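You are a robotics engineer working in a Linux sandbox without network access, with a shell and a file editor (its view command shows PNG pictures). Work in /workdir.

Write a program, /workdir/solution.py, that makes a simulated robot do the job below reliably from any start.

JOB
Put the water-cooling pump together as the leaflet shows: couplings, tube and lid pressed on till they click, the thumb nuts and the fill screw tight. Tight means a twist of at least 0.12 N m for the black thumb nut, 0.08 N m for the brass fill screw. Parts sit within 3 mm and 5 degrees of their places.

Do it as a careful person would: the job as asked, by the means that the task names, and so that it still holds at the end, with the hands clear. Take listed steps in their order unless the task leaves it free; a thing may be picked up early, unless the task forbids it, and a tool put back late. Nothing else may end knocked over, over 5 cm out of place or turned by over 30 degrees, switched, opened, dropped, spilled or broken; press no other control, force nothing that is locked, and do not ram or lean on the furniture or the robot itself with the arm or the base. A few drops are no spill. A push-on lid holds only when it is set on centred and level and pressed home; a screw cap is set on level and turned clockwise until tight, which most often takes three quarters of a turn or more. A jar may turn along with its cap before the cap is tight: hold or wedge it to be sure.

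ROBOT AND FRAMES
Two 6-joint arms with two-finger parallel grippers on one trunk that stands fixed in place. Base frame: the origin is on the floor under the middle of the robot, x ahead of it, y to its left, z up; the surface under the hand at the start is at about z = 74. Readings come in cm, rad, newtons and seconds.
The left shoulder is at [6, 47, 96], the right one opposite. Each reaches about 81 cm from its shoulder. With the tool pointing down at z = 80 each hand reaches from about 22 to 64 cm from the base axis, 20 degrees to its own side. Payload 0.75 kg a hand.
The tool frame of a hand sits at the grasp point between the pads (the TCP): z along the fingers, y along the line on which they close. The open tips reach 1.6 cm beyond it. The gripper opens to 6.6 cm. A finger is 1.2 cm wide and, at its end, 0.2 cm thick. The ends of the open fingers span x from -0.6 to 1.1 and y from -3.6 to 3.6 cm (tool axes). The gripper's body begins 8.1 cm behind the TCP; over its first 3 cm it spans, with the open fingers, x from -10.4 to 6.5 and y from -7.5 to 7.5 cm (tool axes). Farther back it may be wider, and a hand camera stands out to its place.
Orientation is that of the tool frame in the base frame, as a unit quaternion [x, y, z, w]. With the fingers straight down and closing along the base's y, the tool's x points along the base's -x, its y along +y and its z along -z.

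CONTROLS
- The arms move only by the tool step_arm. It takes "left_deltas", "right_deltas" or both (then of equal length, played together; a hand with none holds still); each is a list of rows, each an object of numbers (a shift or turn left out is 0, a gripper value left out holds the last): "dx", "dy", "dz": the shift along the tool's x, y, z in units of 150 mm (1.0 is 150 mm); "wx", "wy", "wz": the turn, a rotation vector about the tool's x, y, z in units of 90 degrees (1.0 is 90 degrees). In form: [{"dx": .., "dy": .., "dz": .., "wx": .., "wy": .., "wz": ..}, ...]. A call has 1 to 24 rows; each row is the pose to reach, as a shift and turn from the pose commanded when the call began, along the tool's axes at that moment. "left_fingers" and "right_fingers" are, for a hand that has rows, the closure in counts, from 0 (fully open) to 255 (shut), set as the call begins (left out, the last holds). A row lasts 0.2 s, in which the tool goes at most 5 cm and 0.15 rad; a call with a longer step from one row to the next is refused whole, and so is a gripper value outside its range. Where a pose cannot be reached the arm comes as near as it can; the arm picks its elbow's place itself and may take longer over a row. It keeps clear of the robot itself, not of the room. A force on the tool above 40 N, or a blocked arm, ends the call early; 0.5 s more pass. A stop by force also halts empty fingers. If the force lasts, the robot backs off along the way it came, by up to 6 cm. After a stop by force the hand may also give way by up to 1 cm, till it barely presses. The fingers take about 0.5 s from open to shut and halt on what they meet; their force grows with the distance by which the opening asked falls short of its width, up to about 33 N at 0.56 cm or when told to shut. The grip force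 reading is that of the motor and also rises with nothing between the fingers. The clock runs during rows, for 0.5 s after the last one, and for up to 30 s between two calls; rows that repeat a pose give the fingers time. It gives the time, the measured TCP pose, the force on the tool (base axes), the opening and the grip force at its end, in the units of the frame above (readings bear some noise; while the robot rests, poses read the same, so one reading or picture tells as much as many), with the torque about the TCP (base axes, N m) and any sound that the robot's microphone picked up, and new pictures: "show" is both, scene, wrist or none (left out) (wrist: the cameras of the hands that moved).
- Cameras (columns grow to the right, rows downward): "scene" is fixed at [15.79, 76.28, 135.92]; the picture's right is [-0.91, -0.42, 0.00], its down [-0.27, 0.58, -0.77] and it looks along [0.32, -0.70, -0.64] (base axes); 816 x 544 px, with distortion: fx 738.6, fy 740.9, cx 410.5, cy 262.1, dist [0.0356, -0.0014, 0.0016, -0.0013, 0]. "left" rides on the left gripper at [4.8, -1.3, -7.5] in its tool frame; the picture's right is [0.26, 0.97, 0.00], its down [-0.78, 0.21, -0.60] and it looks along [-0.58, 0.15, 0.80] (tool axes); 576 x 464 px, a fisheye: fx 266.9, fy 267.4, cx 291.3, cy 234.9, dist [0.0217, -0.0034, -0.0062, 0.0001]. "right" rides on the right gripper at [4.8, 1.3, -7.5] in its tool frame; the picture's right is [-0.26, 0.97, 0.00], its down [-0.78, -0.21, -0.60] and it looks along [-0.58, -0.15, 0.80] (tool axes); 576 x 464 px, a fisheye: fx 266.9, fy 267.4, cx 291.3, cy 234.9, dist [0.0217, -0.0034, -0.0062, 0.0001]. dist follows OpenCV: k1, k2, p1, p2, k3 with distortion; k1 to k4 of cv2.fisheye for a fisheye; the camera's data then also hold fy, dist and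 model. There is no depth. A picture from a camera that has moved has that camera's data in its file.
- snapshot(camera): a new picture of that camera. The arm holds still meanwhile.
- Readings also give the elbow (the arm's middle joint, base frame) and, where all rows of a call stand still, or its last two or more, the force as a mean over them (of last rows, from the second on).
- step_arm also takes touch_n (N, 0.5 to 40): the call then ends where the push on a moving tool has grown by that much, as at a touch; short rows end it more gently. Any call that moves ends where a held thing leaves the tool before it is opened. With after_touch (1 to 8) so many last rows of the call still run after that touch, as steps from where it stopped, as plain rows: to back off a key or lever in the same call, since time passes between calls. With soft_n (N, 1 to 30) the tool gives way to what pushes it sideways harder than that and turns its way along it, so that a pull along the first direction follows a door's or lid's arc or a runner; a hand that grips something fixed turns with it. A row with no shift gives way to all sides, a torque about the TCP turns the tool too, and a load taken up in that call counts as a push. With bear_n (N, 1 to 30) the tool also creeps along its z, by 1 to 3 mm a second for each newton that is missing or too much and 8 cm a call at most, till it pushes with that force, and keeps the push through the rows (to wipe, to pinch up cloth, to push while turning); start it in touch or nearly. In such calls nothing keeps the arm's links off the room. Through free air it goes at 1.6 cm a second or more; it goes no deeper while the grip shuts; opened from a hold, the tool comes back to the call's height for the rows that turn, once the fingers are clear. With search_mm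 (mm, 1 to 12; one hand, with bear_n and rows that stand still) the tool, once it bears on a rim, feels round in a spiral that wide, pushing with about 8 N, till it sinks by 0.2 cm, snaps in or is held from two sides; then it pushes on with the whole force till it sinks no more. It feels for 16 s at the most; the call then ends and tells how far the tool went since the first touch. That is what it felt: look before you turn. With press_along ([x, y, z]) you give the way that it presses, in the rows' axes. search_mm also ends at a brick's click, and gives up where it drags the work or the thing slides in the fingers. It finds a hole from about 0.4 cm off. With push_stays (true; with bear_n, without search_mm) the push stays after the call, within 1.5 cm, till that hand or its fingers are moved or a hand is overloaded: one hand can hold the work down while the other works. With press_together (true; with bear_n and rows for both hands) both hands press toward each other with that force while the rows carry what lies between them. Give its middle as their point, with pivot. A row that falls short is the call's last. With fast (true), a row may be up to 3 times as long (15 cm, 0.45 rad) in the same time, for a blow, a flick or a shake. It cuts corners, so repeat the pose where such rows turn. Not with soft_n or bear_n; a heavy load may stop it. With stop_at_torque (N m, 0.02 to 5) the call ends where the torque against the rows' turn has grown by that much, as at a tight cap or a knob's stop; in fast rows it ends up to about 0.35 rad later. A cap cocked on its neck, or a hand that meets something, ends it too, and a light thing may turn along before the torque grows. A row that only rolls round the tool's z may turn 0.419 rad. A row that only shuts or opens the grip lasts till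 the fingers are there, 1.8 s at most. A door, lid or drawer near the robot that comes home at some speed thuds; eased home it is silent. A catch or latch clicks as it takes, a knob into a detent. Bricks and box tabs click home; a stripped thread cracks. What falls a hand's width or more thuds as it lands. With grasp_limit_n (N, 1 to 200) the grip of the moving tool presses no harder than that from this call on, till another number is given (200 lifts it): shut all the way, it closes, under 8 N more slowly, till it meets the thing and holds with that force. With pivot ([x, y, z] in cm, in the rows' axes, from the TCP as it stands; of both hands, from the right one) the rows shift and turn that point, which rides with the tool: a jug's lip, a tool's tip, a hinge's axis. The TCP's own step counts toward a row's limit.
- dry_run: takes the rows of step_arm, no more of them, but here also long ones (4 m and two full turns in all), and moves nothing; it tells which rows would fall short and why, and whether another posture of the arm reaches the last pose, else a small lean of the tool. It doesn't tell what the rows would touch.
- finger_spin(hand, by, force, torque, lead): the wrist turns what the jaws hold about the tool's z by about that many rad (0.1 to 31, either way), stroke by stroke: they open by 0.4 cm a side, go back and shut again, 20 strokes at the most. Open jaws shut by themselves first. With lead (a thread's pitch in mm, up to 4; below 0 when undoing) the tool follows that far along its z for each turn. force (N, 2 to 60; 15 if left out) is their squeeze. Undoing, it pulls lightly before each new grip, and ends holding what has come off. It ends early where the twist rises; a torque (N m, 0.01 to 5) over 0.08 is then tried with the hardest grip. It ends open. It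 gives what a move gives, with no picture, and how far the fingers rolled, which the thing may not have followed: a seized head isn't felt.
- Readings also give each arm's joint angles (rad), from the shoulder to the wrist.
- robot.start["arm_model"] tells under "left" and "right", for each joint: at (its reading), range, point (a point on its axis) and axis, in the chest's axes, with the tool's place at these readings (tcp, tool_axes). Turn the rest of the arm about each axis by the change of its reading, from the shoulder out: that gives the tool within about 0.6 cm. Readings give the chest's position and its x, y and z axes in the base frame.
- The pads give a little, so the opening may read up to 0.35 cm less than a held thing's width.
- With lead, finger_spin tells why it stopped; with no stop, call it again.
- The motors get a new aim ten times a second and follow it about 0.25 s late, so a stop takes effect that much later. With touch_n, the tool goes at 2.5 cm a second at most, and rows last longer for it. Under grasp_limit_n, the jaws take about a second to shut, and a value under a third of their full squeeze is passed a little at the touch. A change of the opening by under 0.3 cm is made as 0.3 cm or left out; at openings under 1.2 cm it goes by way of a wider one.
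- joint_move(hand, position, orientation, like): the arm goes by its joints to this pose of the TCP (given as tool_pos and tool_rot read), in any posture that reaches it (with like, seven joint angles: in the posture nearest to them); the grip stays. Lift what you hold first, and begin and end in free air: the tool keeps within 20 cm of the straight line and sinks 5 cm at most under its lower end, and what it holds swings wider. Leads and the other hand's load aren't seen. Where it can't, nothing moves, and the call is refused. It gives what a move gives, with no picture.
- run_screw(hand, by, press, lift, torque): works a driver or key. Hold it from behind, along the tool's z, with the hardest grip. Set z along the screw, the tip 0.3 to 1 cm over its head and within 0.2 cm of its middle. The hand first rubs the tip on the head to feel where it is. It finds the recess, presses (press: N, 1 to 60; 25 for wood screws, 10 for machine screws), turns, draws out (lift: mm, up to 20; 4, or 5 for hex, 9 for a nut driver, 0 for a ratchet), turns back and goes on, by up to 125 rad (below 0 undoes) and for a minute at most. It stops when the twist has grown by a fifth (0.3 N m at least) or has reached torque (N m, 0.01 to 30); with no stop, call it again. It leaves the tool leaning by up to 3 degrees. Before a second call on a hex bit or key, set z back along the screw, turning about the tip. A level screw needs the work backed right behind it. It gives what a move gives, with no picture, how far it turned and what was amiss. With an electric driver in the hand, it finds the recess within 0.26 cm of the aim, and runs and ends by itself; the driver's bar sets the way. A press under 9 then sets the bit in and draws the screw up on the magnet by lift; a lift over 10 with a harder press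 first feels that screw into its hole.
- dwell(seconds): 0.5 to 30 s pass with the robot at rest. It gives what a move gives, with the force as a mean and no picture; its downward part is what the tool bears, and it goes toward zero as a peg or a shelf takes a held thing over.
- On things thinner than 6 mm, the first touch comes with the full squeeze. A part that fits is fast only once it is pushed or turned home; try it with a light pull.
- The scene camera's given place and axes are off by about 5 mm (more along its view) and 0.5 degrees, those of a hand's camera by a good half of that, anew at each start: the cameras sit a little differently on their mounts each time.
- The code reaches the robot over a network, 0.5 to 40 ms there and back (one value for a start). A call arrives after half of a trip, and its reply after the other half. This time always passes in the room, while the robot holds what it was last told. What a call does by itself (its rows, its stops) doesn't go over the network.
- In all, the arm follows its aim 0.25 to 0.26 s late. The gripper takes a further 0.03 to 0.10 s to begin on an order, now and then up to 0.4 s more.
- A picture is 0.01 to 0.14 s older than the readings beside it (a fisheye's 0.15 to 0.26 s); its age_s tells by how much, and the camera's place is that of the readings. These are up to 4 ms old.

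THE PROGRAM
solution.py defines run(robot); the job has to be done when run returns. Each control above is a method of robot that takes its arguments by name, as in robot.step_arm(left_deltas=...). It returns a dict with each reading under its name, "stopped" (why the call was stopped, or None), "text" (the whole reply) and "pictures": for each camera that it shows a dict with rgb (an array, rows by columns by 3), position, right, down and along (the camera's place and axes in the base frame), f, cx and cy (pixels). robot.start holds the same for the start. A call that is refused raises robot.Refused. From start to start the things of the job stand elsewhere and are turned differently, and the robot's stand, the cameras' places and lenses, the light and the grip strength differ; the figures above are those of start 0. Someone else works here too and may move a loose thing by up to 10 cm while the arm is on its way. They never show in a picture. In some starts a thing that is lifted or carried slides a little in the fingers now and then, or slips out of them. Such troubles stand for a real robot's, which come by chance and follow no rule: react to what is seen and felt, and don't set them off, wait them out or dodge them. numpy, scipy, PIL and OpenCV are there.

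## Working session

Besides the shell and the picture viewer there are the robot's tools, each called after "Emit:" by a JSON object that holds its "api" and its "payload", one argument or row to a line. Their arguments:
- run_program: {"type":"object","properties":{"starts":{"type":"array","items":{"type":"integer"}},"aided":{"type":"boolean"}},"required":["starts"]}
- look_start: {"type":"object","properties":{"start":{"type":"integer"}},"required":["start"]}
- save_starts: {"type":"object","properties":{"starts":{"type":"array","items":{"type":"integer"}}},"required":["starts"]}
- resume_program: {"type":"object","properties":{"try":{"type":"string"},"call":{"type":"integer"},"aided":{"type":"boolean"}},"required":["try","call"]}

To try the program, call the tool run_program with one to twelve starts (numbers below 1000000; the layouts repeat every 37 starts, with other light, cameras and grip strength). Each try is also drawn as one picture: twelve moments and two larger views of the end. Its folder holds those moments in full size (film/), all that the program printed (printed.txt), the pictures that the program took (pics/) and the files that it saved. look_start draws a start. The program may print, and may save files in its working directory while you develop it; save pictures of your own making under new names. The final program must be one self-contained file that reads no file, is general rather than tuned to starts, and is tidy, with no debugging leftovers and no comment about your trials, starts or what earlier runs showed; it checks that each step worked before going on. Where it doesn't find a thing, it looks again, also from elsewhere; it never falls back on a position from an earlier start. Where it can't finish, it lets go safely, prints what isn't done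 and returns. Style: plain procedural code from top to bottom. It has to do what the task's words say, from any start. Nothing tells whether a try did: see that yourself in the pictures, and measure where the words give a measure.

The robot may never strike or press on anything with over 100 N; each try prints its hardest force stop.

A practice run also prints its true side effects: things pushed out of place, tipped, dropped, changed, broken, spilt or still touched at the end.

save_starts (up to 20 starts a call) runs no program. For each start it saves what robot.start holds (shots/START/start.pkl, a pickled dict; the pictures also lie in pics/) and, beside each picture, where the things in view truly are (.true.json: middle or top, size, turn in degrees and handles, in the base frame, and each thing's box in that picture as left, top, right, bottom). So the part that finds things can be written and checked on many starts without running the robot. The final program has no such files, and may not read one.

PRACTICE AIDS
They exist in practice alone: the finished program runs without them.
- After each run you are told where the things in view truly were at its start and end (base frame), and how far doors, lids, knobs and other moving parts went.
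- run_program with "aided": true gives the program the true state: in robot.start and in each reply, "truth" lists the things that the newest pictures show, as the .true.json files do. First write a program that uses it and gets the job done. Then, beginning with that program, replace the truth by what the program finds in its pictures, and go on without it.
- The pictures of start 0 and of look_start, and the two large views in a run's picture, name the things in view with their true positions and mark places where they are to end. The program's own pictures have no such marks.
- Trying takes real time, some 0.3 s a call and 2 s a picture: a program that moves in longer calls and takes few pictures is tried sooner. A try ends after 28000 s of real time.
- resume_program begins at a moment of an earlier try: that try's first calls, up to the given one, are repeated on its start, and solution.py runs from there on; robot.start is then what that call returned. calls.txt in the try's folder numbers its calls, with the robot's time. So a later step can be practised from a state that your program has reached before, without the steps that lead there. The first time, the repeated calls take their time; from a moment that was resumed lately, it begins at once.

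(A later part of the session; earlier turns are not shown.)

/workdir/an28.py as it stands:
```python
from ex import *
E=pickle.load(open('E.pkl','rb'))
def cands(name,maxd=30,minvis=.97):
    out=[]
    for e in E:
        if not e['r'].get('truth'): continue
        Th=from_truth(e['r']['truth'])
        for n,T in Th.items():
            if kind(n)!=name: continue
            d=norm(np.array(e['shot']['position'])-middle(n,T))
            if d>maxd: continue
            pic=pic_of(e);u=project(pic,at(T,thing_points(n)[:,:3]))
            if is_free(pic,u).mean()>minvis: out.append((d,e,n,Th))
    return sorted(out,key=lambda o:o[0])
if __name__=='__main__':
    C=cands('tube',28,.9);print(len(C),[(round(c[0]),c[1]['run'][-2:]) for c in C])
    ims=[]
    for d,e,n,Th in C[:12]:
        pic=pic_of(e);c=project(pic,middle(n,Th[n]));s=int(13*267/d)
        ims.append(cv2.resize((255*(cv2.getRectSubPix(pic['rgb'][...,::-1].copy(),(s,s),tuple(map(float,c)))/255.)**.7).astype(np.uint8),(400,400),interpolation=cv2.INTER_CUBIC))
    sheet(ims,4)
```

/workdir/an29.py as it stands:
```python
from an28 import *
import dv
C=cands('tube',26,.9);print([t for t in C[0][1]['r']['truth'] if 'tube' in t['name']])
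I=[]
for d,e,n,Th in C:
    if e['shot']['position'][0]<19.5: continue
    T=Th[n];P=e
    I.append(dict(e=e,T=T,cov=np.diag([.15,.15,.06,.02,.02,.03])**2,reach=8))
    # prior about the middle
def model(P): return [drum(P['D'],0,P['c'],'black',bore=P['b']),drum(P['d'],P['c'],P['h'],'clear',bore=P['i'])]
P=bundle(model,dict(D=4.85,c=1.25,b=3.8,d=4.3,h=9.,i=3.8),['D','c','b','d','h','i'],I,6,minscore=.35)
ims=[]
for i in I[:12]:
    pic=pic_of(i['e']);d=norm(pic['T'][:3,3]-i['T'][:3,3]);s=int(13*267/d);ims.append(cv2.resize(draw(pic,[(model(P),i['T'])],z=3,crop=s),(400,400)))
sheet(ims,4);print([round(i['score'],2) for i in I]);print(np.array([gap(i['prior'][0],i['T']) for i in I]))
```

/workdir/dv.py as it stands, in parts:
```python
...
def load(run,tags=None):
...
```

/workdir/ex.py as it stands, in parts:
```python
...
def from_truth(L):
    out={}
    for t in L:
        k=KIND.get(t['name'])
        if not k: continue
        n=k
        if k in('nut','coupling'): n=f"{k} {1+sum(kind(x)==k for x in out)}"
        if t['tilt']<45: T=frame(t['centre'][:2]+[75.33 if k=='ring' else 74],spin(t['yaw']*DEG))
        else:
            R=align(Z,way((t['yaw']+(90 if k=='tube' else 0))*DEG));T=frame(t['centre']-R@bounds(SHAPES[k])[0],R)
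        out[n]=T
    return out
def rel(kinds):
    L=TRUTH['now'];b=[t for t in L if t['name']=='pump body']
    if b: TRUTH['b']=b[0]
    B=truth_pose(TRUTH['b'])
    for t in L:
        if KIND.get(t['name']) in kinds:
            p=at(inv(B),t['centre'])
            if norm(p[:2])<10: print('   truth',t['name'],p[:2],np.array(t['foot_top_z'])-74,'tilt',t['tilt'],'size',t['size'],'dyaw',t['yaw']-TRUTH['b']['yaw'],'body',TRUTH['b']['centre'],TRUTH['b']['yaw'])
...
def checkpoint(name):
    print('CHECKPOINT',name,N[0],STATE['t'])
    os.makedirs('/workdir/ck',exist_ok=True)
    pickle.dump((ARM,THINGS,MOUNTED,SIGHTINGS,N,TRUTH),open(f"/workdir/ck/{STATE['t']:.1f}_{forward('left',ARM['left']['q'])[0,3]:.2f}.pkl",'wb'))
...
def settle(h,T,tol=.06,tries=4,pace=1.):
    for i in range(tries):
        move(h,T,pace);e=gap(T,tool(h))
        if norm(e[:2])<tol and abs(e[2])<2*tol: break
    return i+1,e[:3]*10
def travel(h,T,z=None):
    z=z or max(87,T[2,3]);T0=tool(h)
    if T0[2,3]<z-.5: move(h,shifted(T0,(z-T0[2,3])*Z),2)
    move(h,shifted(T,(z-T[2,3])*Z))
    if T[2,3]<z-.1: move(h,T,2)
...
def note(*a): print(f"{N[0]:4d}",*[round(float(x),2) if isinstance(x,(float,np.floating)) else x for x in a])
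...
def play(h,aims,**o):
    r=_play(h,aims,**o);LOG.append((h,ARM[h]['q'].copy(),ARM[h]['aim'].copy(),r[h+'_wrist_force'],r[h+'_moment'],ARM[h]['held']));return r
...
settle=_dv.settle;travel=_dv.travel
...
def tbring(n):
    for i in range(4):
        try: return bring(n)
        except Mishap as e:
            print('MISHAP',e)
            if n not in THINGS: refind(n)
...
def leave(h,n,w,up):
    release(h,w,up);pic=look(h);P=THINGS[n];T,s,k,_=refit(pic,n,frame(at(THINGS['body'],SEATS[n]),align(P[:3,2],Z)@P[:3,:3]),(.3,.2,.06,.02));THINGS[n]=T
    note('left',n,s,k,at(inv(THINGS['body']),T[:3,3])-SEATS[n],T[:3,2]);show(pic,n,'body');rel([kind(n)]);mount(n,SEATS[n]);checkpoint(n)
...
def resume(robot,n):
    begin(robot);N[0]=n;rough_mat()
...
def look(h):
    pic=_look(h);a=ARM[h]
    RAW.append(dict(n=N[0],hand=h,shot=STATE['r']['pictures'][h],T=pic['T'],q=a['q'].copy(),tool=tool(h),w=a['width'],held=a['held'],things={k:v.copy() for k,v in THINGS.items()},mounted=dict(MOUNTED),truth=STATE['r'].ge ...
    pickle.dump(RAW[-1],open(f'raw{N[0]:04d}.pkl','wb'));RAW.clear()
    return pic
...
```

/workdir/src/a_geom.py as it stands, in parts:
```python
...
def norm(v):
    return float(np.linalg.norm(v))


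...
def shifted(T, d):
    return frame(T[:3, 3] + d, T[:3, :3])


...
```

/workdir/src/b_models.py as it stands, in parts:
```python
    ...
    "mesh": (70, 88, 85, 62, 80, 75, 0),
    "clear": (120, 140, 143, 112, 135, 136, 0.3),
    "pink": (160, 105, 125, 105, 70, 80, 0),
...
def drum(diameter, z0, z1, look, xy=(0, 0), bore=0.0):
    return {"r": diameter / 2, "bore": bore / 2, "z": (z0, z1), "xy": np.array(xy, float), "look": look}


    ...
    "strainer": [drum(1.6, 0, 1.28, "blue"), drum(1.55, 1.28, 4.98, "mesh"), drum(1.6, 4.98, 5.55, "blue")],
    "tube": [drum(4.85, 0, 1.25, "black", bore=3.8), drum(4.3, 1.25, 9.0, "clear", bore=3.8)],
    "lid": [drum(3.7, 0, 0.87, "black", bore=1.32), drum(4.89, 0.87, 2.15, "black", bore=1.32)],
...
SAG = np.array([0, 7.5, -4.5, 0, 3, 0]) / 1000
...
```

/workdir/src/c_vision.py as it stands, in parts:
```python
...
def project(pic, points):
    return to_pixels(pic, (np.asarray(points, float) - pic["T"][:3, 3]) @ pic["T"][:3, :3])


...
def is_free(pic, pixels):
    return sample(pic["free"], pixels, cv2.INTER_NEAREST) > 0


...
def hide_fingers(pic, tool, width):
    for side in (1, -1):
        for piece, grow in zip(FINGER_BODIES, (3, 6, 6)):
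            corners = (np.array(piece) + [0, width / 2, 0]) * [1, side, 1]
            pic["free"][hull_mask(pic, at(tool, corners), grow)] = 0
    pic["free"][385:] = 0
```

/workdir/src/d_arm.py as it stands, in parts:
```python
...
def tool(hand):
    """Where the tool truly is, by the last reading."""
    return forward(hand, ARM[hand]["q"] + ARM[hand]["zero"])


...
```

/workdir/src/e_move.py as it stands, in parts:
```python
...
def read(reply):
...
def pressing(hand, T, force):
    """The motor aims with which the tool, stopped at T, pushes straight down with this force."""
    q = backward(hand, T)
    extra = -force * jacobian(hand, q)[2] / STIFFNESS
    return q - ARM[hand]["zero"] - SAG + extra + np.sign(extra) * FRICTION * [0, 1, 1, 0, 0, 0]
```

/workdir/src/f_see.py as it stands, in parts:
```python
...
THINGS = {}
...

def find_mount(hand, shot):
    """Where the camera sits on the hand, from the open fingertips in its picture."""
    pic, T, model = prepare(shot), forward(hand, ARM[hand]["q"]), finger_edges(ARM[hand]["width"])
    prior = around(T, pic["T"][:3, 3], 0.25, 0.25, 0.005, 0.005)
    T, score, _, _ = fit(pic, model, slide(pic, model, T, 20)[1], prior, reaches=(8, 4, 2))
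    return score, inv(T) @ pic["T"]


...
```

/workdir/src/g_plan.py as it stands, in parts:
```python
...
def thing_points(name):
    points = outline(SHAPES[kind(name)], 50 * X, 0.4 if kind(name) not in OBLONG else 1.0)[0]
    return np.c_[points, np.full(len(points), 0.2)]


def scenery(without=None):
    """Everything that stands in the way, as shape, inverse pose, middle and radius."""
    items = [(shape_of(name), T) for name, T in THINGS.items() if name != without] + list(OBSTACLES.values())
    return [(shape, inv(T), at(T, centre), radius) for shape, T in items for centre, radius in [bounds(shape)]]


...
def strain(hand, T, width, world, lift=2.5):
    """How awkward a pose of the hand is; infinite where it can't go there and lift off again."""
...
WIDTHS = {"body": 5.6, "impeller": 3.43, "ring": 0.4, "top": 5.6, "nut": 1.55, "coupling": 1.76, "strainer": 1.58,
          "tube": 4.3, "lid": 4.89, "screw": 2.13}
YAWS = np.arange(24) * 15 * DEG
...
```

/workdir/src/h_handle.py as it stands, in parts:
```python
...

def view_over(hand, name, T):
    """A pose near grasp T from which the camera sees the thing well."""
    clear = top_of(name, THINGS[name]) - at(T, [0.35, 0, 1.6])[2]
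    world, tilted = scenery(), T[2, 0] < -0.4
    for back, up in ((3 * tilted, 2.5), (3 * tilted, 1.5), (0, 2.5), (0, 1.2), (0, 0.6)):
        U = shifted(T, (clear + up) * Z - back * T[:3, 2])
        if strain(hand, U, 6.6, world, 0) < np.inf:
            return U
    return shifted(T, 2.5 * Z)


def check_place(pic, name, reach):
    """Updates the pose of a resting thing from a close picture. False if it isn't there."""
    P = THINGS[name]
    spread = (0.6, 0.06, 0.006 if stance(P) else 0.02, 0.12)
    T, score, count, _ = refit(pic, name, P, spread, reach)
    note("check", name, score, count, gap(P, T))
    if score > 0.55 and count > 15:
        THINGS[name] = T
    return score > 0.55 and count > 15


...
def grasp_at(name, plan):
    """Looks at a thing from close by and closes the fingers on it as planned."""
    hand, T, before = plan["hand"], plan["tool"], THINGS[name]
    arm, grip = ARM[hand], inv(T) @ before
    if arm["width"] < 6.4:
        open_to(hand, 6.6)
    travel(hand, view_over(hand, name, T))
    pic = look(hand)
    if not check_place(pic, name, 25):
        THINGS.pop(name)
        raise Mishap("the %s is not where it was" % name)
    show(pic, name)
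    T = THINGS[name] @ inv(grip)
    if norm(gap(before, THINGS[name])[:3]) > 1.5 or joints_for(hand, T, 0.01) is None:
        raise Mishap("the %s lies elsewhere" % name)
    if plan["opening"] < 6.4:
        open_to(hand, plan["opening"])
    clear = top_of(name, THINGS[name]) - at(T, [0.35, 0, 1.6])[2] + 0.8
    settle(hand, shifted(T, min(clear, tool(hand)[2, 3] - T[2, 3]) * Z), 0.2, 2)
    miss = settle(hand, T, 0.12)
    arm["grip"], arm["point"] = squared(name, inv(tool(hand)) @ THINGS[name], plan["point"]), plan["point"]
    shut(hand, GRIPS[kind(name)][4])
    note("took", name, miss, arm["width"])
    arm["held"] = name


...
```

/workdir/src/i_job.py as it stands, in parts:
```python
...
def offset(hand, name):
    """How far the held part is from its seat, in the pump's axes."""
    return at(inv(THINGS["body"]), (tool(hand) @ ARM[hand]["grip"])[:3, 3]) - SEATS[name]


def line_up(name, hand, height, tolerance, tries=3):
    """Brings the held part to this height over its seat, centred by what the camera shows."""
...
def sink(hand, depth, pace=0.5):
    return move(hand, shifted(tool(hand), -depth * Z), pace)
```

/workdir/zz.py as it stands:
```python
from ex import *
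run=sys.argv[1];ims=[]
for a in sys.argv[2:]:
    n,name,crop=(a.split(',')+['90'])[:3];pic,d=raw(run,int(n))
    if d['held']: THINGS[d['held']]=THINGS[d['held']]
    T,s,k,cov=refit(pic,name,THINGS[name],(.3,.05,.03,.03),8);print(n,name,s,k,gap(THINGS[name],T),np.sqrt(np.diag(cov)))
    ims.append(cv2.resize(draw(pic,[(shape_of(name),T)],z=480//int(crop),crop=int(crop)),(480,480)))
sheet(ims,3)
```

View /workdir/v/a.png

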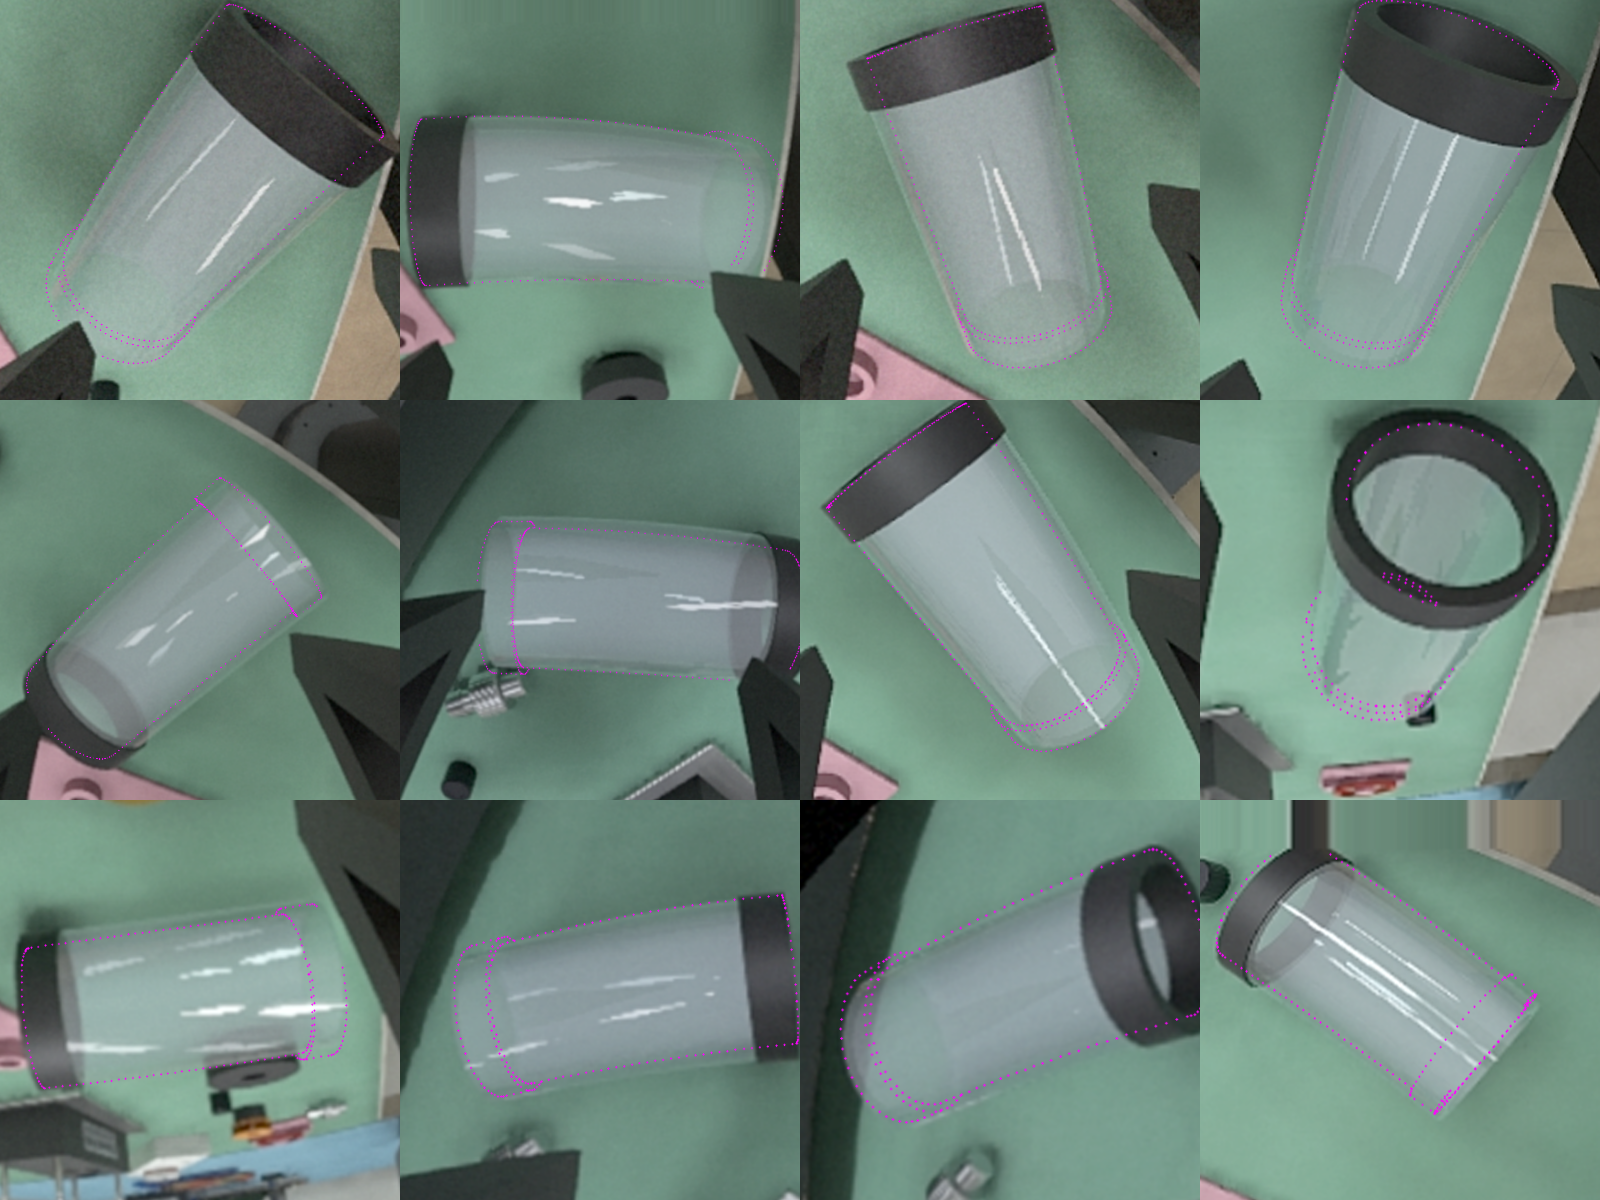

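```bash
cd /workdir; sed -i "s/(90 if k=='tube' else 0)/(-90 if k=='tube' else 0)/" ex.py; python3 an29.py
```

```text
[{'name': 'clear reservoir tube', 'centre': [26.1, -15.9, 76.3], 'size': [4.9, 4.8, 9.0], 'yaw': 144.0, 'tilt': 91, 'foot_top_z': [73.9, 78.8]}]
{'D': 4.888, 'c': 1.25, 'b': 3.987, 'd': 4.345, 'h': 9.121, 'i': 4.13} [0.67 0.53 0.74 0.  ] 15
{'D': 4.897, 'c': 1.219, 'b': 4.046, 'd': 4.393, 'h': 9.204, 'i': 4.404} [0.73 0.54 0.36 0.  ] 15
{'D': 4.904, 'c': 1.217, 'b': 4.049, 'd': 4.423, 'h': 9.212, 'i': 4.428} [0.78 0.51 0.33 0.  ] 15
[0.51, 0.55, 0.87, 0.58, 0.63, 0.9, 0.94, 0.76, 0.95, 0.88, 0.83, 0.79, 0.79, 0.83, 0.9]
[[ 0.02 -0.1  -0.03 -0.   -0.   -0.  ]
 [-0.13  0.18  0.03  0.    0.01  0.04]
 [-0.02 -0.06  0.13 -0.01  0.01  0.  ]
 [-0.26  0.2   0.11 -0.    0.    0.01]
 [ 0.04  0.07 -0.02  0.    0.01 -0.01]
 [-0.18  0.11  0.19 -0.01  0.    0.  ]
 [-0.31  0.24  0.19  0.   -0.    0.  ]
 [ 0.13  0.35  0.11 -0.   -0.   -0.01]
 [ 0.04  0.07 -0.01  0.01 -0.01  0.01]
 [-0.03  0.1   0.08 -0.    0.    0.01]
 [-0.06  0.01  0.05  0.   -0.01 -0.  ]
 [-0.03 -0.18 -0.01 -0.02  0.   -0.01]
 [-0.03 -0.27  0.1   0.02 -0.    0.02]
 [ 0.01  0.21 -0.07  0.02 -0.03  0.02]
 [ 0.02  0.13 -0.06  0.02 -0.03  0.  ]]
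```

View /workdir/v/a.png

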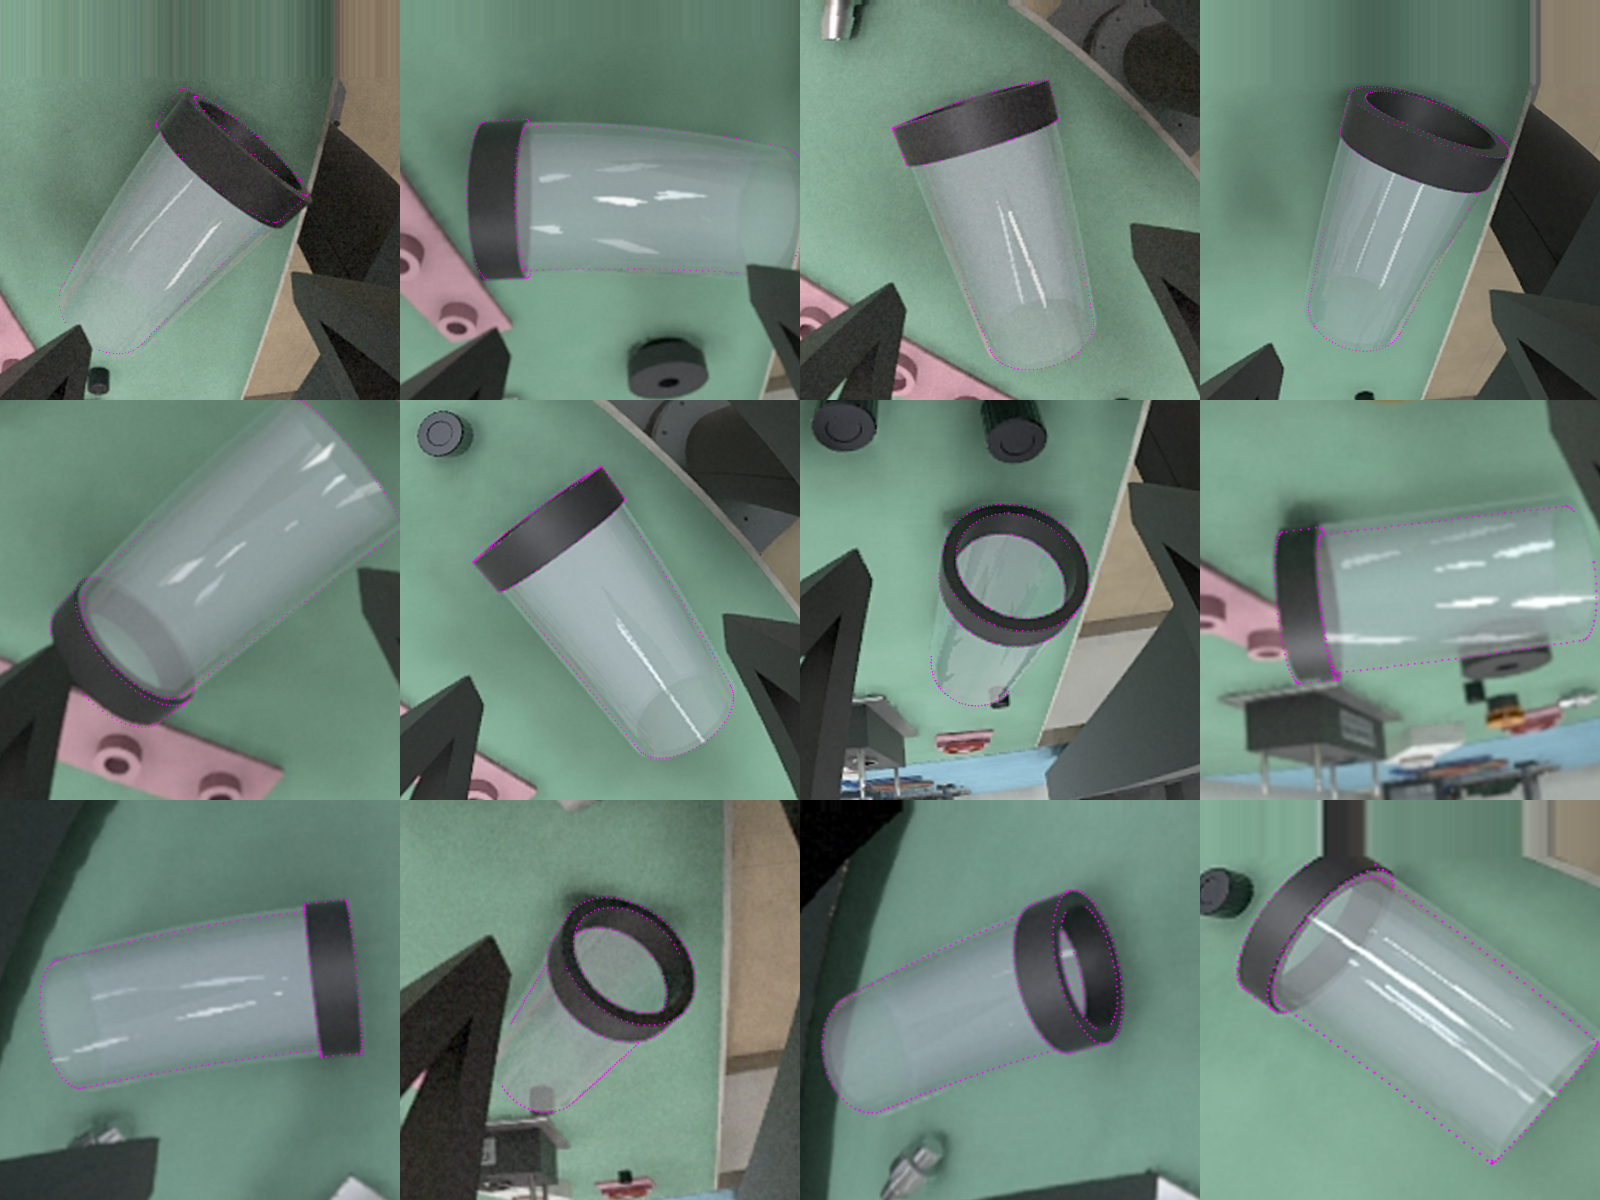

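```bash
cd /workdir; python3 - <<'E'
s=open('/workdir/src/b_models.py').read()
s=s.replace('[drum(4.85, 0, 1.25, "black", bore=3.8), drum(4.3, 1.25, 9.0, "clear", bore=3.8)]','[drum(4.88, 0, 1.21, "black", bore=4.03), drum(4.42, 1.21, 9.05, "clear", bore=4.03)]')
open('/workdir/src/b_models.py','w').write(s)
s=open('/workdir/src/f_see.py').read()
s=s.replace('''def find_mount(hand, shot):''','''def in_view(hand, T, points):
    """Which points the hand's camera would see, past the open fingers, with the tool at T."""
    camera = {**ARM[hand]["camera"], "T": T @ ARM[hand]["mount"]}
    return is_free(camera, project(camera, points))


def find_mount(hand, shot):''')
s=s.replace('''    return score, inv(T) @ pic["T"]
''','''    hide_fingers(pic, T, ARM[hand]["width"])
    pic["free"] = cv2.erode(pic["free"], np.ones((21, 21), np.uint8))
    ARM[hand]["camera"] = {key: pic[key] for key in ("f", "fy", "cx", "cy", "dist", "model", "free")}
    return score, inv(T) @ pic["T"]
''')
open('/workdir/src/f_see.py','w').write(s)
s=open('/workdir/src/h_handle.py').read()
a=s.index("def view_over");b=s.index("def check_place")
s=s[:a]+'''def view_over(hand, name, T):
    """A pose near grasp T from which the camera sees the thing well."""
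    points, world = at(THINGS[name], thing_points(name)[:, :3]), scenery()
    clear, ahead = points[:, 2].max() - at(T, [0.35, 0, 1.6])[2], np.cross(T[:3, 1], Z)
    best = (-9, shifted(T, 2.5 * Z))
    for up, back in itertools.product((2.5, 4.5, 1.2, 0.6), (0, 2, 4, 6, 9, -2, -4)):
        U = shifted(T, (clear + up) * Z - back * ahead)
        worth = in_view(hand, U, points).mean() - 0.015 * abs(back) - 0.02 * abs(up - 2.5)
        if worth > best[0] and strain(hand, U, 6.6, world, 0) < np.inf:
            best = (worth, U)
    return best[1]


'''+s[b:]
s=s.replace('''    settle(hand, shifted(T, min(clear, tool(hand)[2, 3] - T[2, 3]) * Z), 0.2, 2)
''','''    over = shifted(T, min(clear, tool(hand)[2, 3] - T[2, 3]) * Z)
    if norm(gap(tool(hand), over)[:2]) > 3:
        travel(hand, over)
    settle(hand, over, 0.2, 2)
''')
open('/workdir/src/h_handle.py','w').write(s)
s=open('/workdir/src/g_plan.py').read()
s=s.replace('"tube": 4.3,','"tube": 4.4,')
open('/workdir/src/g_plan.py','w').write(s)
E
cat >> ex.py <<'E'
def cameras():
    d=pickle.load(open('/workdir/shots/7/start.pkl','rb'));keep_=[(ARM[h]['q'],ARM[h]['width']) for h in HANDS];read(d)
    for h in HANDS: find_mount(h,d['pictures'][h])
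    for h,(q,w) in zip(HANDS,keep_): ARM[h]['q'],ARM[h]['width']=q,w
E
cat > solution.py <<'E'
import sys,re; sys.path.insert(0,'/workdir')
from ex import *
def run(robot):
    resume(robot,325);cameras();n='tube';THINGS[n]=from_truth(robot.start['truth'])[n]
    h=tbring(n);a=ARM[h];checkpoint('held');line_up(n,h,1.4,.1,3);rel([n]);checkpoint('lined')
E
```

```text
(no output)
```

Emit:
{"api": "resume_program", "payload": {
  "try": "032_start7",
  "call": 325,
  "aided": true
}}

```text
start 7: the program ran to its end; ended at 586 s after 74 calls; force stops 0; side effects: pump tube is still touched; picture: runs/033_start7/film.png
truly, at the start (base frame, cm): pump body middle [38.3, 10.3, 77.4], turned 89.0 degrees; orange impeller middle [49.9, 17.0, 75.1], turned -111.0 degrees; red seal ring middle [30.0, 24.7, 75.5], turned -101.0 degrees; white pump top middle [46.2, 29.2, 75.6], turned -127.0 degrees; blue strainer middle [37.2, -2.6, 76.8], turned -43.0 degrees; black thumb nut middle [44.6, -4.9, 74.7], turned -29.0 degrees; black thumb nut middle [24.0, -20.9, 74.7], turned -111.0 degrees; black thumb nut middle [28.2, -22.2, 74.7], turned -148.0 degrees; black thumb nut middle [25.1, 5.6, 74.7], turned 46.0 degrees; chrome hose coupling middle [46.4, -10.1, 74.9], turned -79.0 degrees; chrome hose coupling middle [49.8, 9.0, 74.9], turned 176.0 degrees; clear reservoir tube middle [25.2, -12.3, 76.3], turned 167.0 degrees; black reservoir lid middle [28.3, -28.5, 75.0], turned -119.0 degrees; brass fill screw middle [44.5, -17.4, 75.0], turned -13.0 degrees; fitting holder middle [36.6, -18.0, 74.7], turned -90.0 degrees; seal holder middle [30.0, 24.7, 74.9], turned -101.0 degrees
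truly, at the end (base frame, cm): pump body middle [29.4, 7.1, 77.4], turned 89.0 degrees; white pump top middle [29.3, 7.0, 79.6], turned 89.0 degrees; blue strainer middle [29.3, 5.2, 83.0], turned -30.0 degrees; black thumb nut middle [44.6, -4.9, 74.7], turned -29.0 degrees; black thumb nut middle [24.0, -20.9, 74.7], turned -111.0 degrees; black thumb nut middle [28.2, -22.2, 74.7], turned -148.0 degrees; black thumb nut middle [47.5, -29.8, 74.7], turned 60.0 degrees; chrome hose coupling middle [46.4, -10.1, 74.9], turned -79.0 degrees; chrome hose coupling middle [30.9, 10.0, 81.2], turned 30.0 degrees; clear reservoir tube middle [29.2, 5.3, 85.8], turned -50.0 degrees; black reservoir lid middle [28.3, -28.5, 75.0], turned -119.0 degrees; brass fill screw middle [44.5, -17.4, 75.0], turned -13.0 degrees; seal holder middle [30.0, 24.7, 74.9], turned -101.0 degrees; fitting holder middle [36.6, -18.0, 74.7], turned -90.0 degrees; key switch middle [34.7, -46.9, 75.5], turned -90.0 degrees; key switch middle [34.7, -50.5, 75.5], turned -90.0 degrees
/workdir/ck/470.3_27.65.pkl
 326 relay tube right [ 25.57 -10.72  76.7 ] 0 0 [26.78 -4.06 76.44]
 330 check tube 0.8 215 [-0.29  0.2   0.05 -0.01  0.    0.  ]
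 336 took tube 0.05 4.42
 338 grip tube 0.72 229 [ 0.01  0.1  -0.31  0.   -0.01  0.01] 4.42
 342 grip tube 0.67 232 [ 0.01 -0.    0.01  0.    0.    0.01] 4.42
 344 down tube [-0.02 -0.06  0.09 -0.    0.01 -0.01]
 351 check tube 0.78 214 [ 0.15  0.03 -0.02  0.01  0.01 -0.01]
 352 relay tube right [29.95 -9.62 76.49] -34 0 [43. 12. 74.]
 355 check tube 0.72 246 [-0.21 -0.07  0.15  0.02  0.01  0.03]
 359 took tube 0.09 4.55
 361 grip tube 0.62 234 [-0.12  0.03  0.03  0.   -0.05 -0.  ] 4.55
 366 grip tube 0.43 237 [ 0.05  0.02 -0.09  0.    0.06 -0.01] 4.55
 368 down tube [ 0.31  0.32  0.19  0.01 -0.   -0.  ]
 375 check tube 0.4 232 [-0.01  0.01  0.03 -0.   -0.01  0.04]
MISHAP the tube did not stay where it was put
REFOUND tube [43.6 12.1 74. ]
 376 bring tube left [43.85 11.85 80.2 ]
 383 check tube 0.61 193 [-0.41  0.3   0.04  0.01  0.   -0.18]
 388 took tube 0.09 4.52
 390 grip tube 0.58 140 [-0.14  0.06 -0.15 -0.01  0.01  0.  ] 4.52
CHECKPOINT held 390 570.4
 395 grip tube 0.69 146 [ 0.03 -0.01 -0.21 -0.01 -0.05 -0.  ] 4.52
 395 pump 0.74 276 [-0.15 -0.24 -0.02  0.   -0.    0.  ]
 399 grip tube 0.47 154 [-0.01 -0.   -0.01 -0.   -0.   -0.  ] 4.52
 399 pump 0.73 257 [ 0.16  0.09  0.   -0.   -0.    0.  ]
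 399 lined [-0.05  0.04  1.4 ]
   truth clear reservoir tube [-1.8   0.17] [ 7.3 16.3] tilt 1 size [4.9, 4.8, 9.0] dyaw -139.0 body [29.4, 7.1, 77.4] 89.0
CHECKPOINT lined 399 585.8
```

```bash
cd /workdir; python3 zz.py 033_start7 361,tube,240 366,tube,240 375,tube,240 383,tube,240 390,tube,240 399,tube,240
```

```text
361 tube 0.618478709753137 236 [ 0.09 -0.05 -0.02 -0.02 -0.01 -0.  ] [0.01 0.01 0.01 0.02 0.03 0.  ]
366 tube 0.4523581306325507 235 [-0.01 -0.08  0.03 -0.04 -0.01  0.  ] [0.01 0.03 0.02 0.01 0.   0.03]
375 tube 0.43519305479500275 235 [ 0.   -0.03  0.01 -0.02 -0.02 -0.  ] [0.01 0.05 0.04 0.01 0.   0.03]
383 tube 0.6297749396821136 192 [-0.39  0.33  0.03  0.03  0.01  0.  ] [0.02 0.02 0.04 0.   0.   0.03]
390 tube 0.5624030366596663 150 [ 0.14 -0.09  0.02  0.04  0.02  0.  ] [0.03 0.02 0.03 0.01 0.01 0.03]
399 tube 0.5268185918522441 136 [ 0.01  0.01  0.02  0.01 -0.    0.  ] [0.01 0.04 0.03 0.01 0.   0.03]
```

View /workdir/v/a.png

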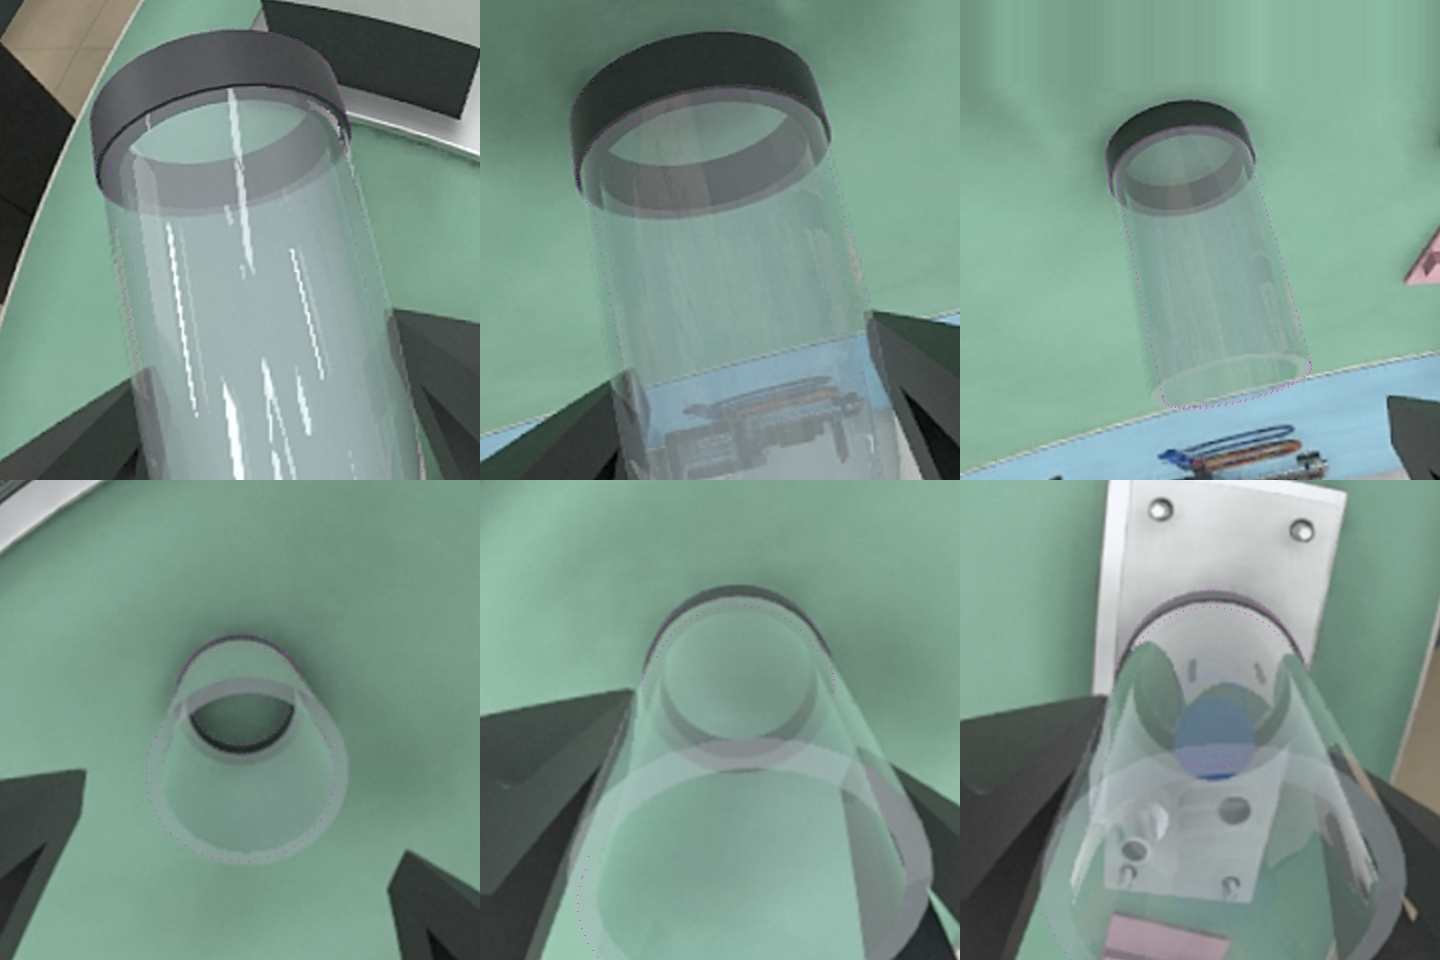

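```bash
cd /workdir
python3 - <<'E'
s=open('/workdir/src/b_models.py').read()
s=s.replace('drum(4.42, 1.21, 9.05, "clear", bore=4.03)','drum(4.55, 1.21, 9.0, "clear", bore=4.03)').replace('"clear": (120, 140, 143, 112, 135, 136, 0.3)','"clear": (122, 140, 142, 97, 131, 114, 0.3)')
open('/workdir/src/b_models.py','w').write(s)
s=open('/workdir/src/g_plan.py').read()
s=s.replace('"tube": 4.4,','"tube": 4.55,')
open('/workdir/src/g_plan.py','w').write(s)
E
cat > solution.py <<'E'
import sys,re; sys.path.insert(0,'/workdir')
from ex import *
def run(robot):
    resume(robot,399);n='tube';h='left';a=ARM[h]
    a['grip']=shifted(a['grip'],.34*Z)
    sink(h,offset(h,n)[2]-.6);note('at',offset(h,n),a['force']);look(h);rel([n])
    T=shifted(tool(h),-offset(h,n)[2]*Z)
    for F in (0,3,6,9,12,15,18,21,24):
        r=play(h,[pressing(h,T,F)]*3);note(F,offset(h,n),gap(T,tool(h))[3:]/DEG,a['force'],r[h+'_moment'],a['width'])
        pic=look(h);rel([n])
        if 'heard' in r['text']: break
    play(h,[a['q']-SAG]*2);note('relaxed',offset(h,n))
    leave(h,n,6.2,6)
    n='lid';h=tbring(n);a=ARM[h];checkpoint('held');line_up(n,h,1.2,.1,3);rel([n]);checkpoint('lined')
E
```

```text
(no output)
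```

Emit:
{"api": "resume_program", "payload": {
  "try": "033_start7",
  "call": 399,
  "aided": true
}}

```text
start 7: the program ran to its end; ended at 694 s after 72 calls; force stops 0; side effects: pump lid is still touched; picture: runs/034_start7/film.png
truly, at the start (base frame, cm): pump body middle [38.3, 10.3, 77.4], turned 89.0 degrees; orange impeller middle [49.9, 17.0, 75.1], turned -111.0 degrees; red seal ring middle [30.0, 24.7, 75.5], turned -101.0 degrees; white pump top middle [46.2, 29.2, 75.6], turned -127.0 degrees; blue strainer middle [37.2, -2.6, 76.8], turned -43.0 degrees; black thumb nut middle [44.6, -4.9, 74.7], turned -29.0 degrees; black thumb nut middle [24.0, -20.9, 74.7], turned -111.0 degrees; black thumb nut middle [28.2, -22.2, 74.7], turned -148.0 degrees; black thumb nut middle [25.1, 5.6, 74.7], turned 46.0 degrees; chrome hose coupling middle [46.4, -10.1, 74.9], turned -79.0 degrees; chrome hose coupling middle [49.8, 9.0, 74.9], turned 176.0 degrees; clear reservoir tube middle [25.2, -12.3, 76.3], turned 167.0 degrees; black reservoir lid middle [28.3, -28.5, 75.0], turned -119.0 degrees; brass fill screw middle [44.5, -17.4, 75.0], turned -13.0 degrees; fitting holder middle [36.6, -18.0, 74.7], turned -90.0 degrees; seal holder middle [30.0, 24.7, 74.9], turned -101.0 degrees
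truly, at the end (base frame, cm): pump body middle [29.4, 7.1, 77.4], turned 89.0 degrees; white pump top middle [29.3, 7.1, 79.6], turned 89.0 degrees; blue strainer middle [29.3, 5.3, 83.0], turned -30.0 degrees; black thumb nut middle [44.6, -4.9, 74.7], turned -29.0 degrees; black thumb nut middle [24.0, -20.9, 74.7], turned -111.0 degrees; black thumb nut middle [28.2, -22.2, 74.7], turned -148.0 degrees; black thumb nut middle [47.5, -29.8, 74.7], turned 60.0 degrees; chrome hose coupling middle [46.4, -10.1, 74.9], turned -79.0 degrees; chrome hose coupling middle [30.9, 10.1, 81.2], turned 30.0 degrees; clear reservoir tube middle [29.3, 5.3, 84.7], turned -50.0 degrees; black reservoir lid middle [29.3, 5.3, 90.5], turned -136.0 degrees; brass fill screw middle [44.5, -17.4, 75.0], turned -13.0 degrees; seal holder middle [30.0, 24.7, 74.9], turned -101.0 degrees; key switch middle [34.7, -46.9, 75.5], turned -90.0 degrees; key switch middle [34.7, -50.5, 75.5], turned -90.0 degrees; key switch middle [38.5, -46.9, 75.5], turned -90.0 degrees

 406 6 [-0.03  0.04  0.06] [-0.07  0.07  0.02] [ 0.5 -0.9  9.1] [-0.04, -0.06, 0.06] 4.52
   truth clear reservoir tube [-1.7   0.17] [ 6.3 15.4] tilt 1 size [4.9, 4.8, 9.0] dyaw -139.0 body [29.4, 7.1, 77.4] 89.0
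 408 9 [-0.03  0.02  0.05] [-0.16 -0.    0.03] [ 0.2  1.6 11.5] [-0.18, 0.11, 0.0] 4.52
   truth clear reservoir tube [-1.7   0.17] [ 6.3 15.4] tilt 1 size [4.9, 4.8, 9.0] dyaw -139.0 body [29.4, 7.1, 77.4] 89.0
 410 12 [-0.03  0.02  0.04] [-0.16 -0.    0.03] [ 0.  -1.4 14. ] [-0.12, 0.07, 0.03] 4.52
   truth clear reservoir tube [-1.7   0.17] [ 6.3 15.3] tilt 1 size [4.9, 4.8, 9.0] dyaw -139.0 body [29.4, 7.1, 77.4] 89.0
 412 15 [-0.03  0.03  0.02] [-0.15 -0.01  0.03] [ 1.9 -2.8 18.2] [0.16, 0.08, 0.03] 4.52
   truth clear reservoir tube [-1.7   0.17] [ 6.3 15.3] tilt 1 size [4.9, 4.8, 9.0] dyaw -139.0 body [29.4, 7.1, 77.4] 89.0
   > 414 step_arm ['heard: snap']
 414 18 [-0.09 -0.01 -0.05] [-0.32 -0.   -0.06] [ 5.2 -9.2 19.6] [0.21, 0.47, -0.03] 4.52
   truth clear reservoir tube [-1.7   0.07] [ 6.2 15.2] tilt 0 size [4.9, 4.8, 9.0] dyaw -139.0 body [29.4, 7.1, 77.4] 89.0
 416 relaxed [-0.09 -0.04 -0.02]
 420 left tube 0.67 227 [-0.01  0.03  0.37] [-0. -0.  1.]
   truth clear reservoir tube [-1.8   0.07] [ 6.2 15.2] tilt 0 size [4.9, 4.8, 9.0] dyaw -139.0 body [29.4, 7.1, 77.4] 89.0
CHECKPOINT tube 420 600.9
 421 relay lid right [ 27.95 -28.74  76.66] 20 0 [43.  6. 74.]
 427 check lid 0.84 154 [-0.2   0.39  0.03  0.    0.    0.  ]
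 430 took lid 0.08 4.65
 432 grip lid 0.82 135 [-0.05 -0.01  0.    0.   -0.01 -0.  ] 4.65
 437 grip lid 0.94 135 [-0.    0.    0.01 -0.    0.    0.  ] 4.65
 439 down lid [ 0.05  0.03  0.09  0.   -0.    0.  ]
 446 check lid 0.97 155 [ 0.07 -0.02  0.07 -0.   -0.   -0.05]
 447 bring lid left [43.37  5.76 76.67]
 453 check lid 0.79 154 [ 0.12  0.14  0.04  0.   -0.    0.04]
 456 took lid 0.11 4.76
 458 grip lid 0.82 135 [ 0.01  0.03 -0.08 -0.   -0.   -0.  ] 4.76
CHECKPOINT held 458 675.8
 463 grip lid 0.8 134 [ 0.  0.  0. -0.  0.  0.] 4.76
 463 pump 0.72 334 [-0.03  0.03 -0.01 -0.   -0.   -0.  ]
 467 grip lid 0.79 134 [ 0. -0. -0.  0.  0.  0.] 4.76
 467 pump 0.76 312 [ 0.   -0.09 -0.01  0.    0.   -0.  ]
 467 lined [ 0.09 -0.08  1.25]
 471 grip lid 0.79 133 [-0. -0.  0. -0. -0.  0.] 4.76
 471 pump 0.77 308 [-0.03  0.13 -0.01 -0.   -0.    0.  ]
 471 lined [-0.04 -0.07  1.15]
   truth black reservoir lid [-1.8   0.07] [15.4 17.5] tilt 0 size [4.9, 4.9, 2.1] dyaw -225.0 body [29.4, 7.1, 77.4] 89.0
CHECKPOINT lined 471 693.6
```

```bash
cd /workdir
cat > solution.py <<'E'
import sys,re; sys.path.insert(0,'/workdir')
from ex import *
def run(robot):
    resume(robot,471);n='lid';h='left';a=ARM[h]
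    sink(h,offset(h,n)[2]-.5);note('at',offset(h,n),a['force']);look(h);rel([n])
    T=shifted(tool(h),-offset(h,n)[2]*Z)
    for F in (0,4,8,12,15,18,21,24):
        r=play(h,[pressing(h,T,F)]*3);note(F,offset(h,n),gap(T,tool(h))[3:]/DEG,a['force'],r[h+'_moment'],a['width'])
        if 'heard' in r['text']: break
    play(h,[a['q']-SAG]*2);note('relaxed',offset(h,n))
    leave(h,n,6.4,4)
    n='screw';h=tbring(n);a=ARM[h];checkpoint('held');line_up(n,h,1.1,.08,3);rel([n]);checkpoint('lined')
    for z in (.7,.4,.2):
        sink(h,offset(h,n)[2]-z);look(h);note('at',offset(h,n),a['force'],a['q'][5]);rel([n])
    checkpoint('in')
E
```

```text
(no output)
```

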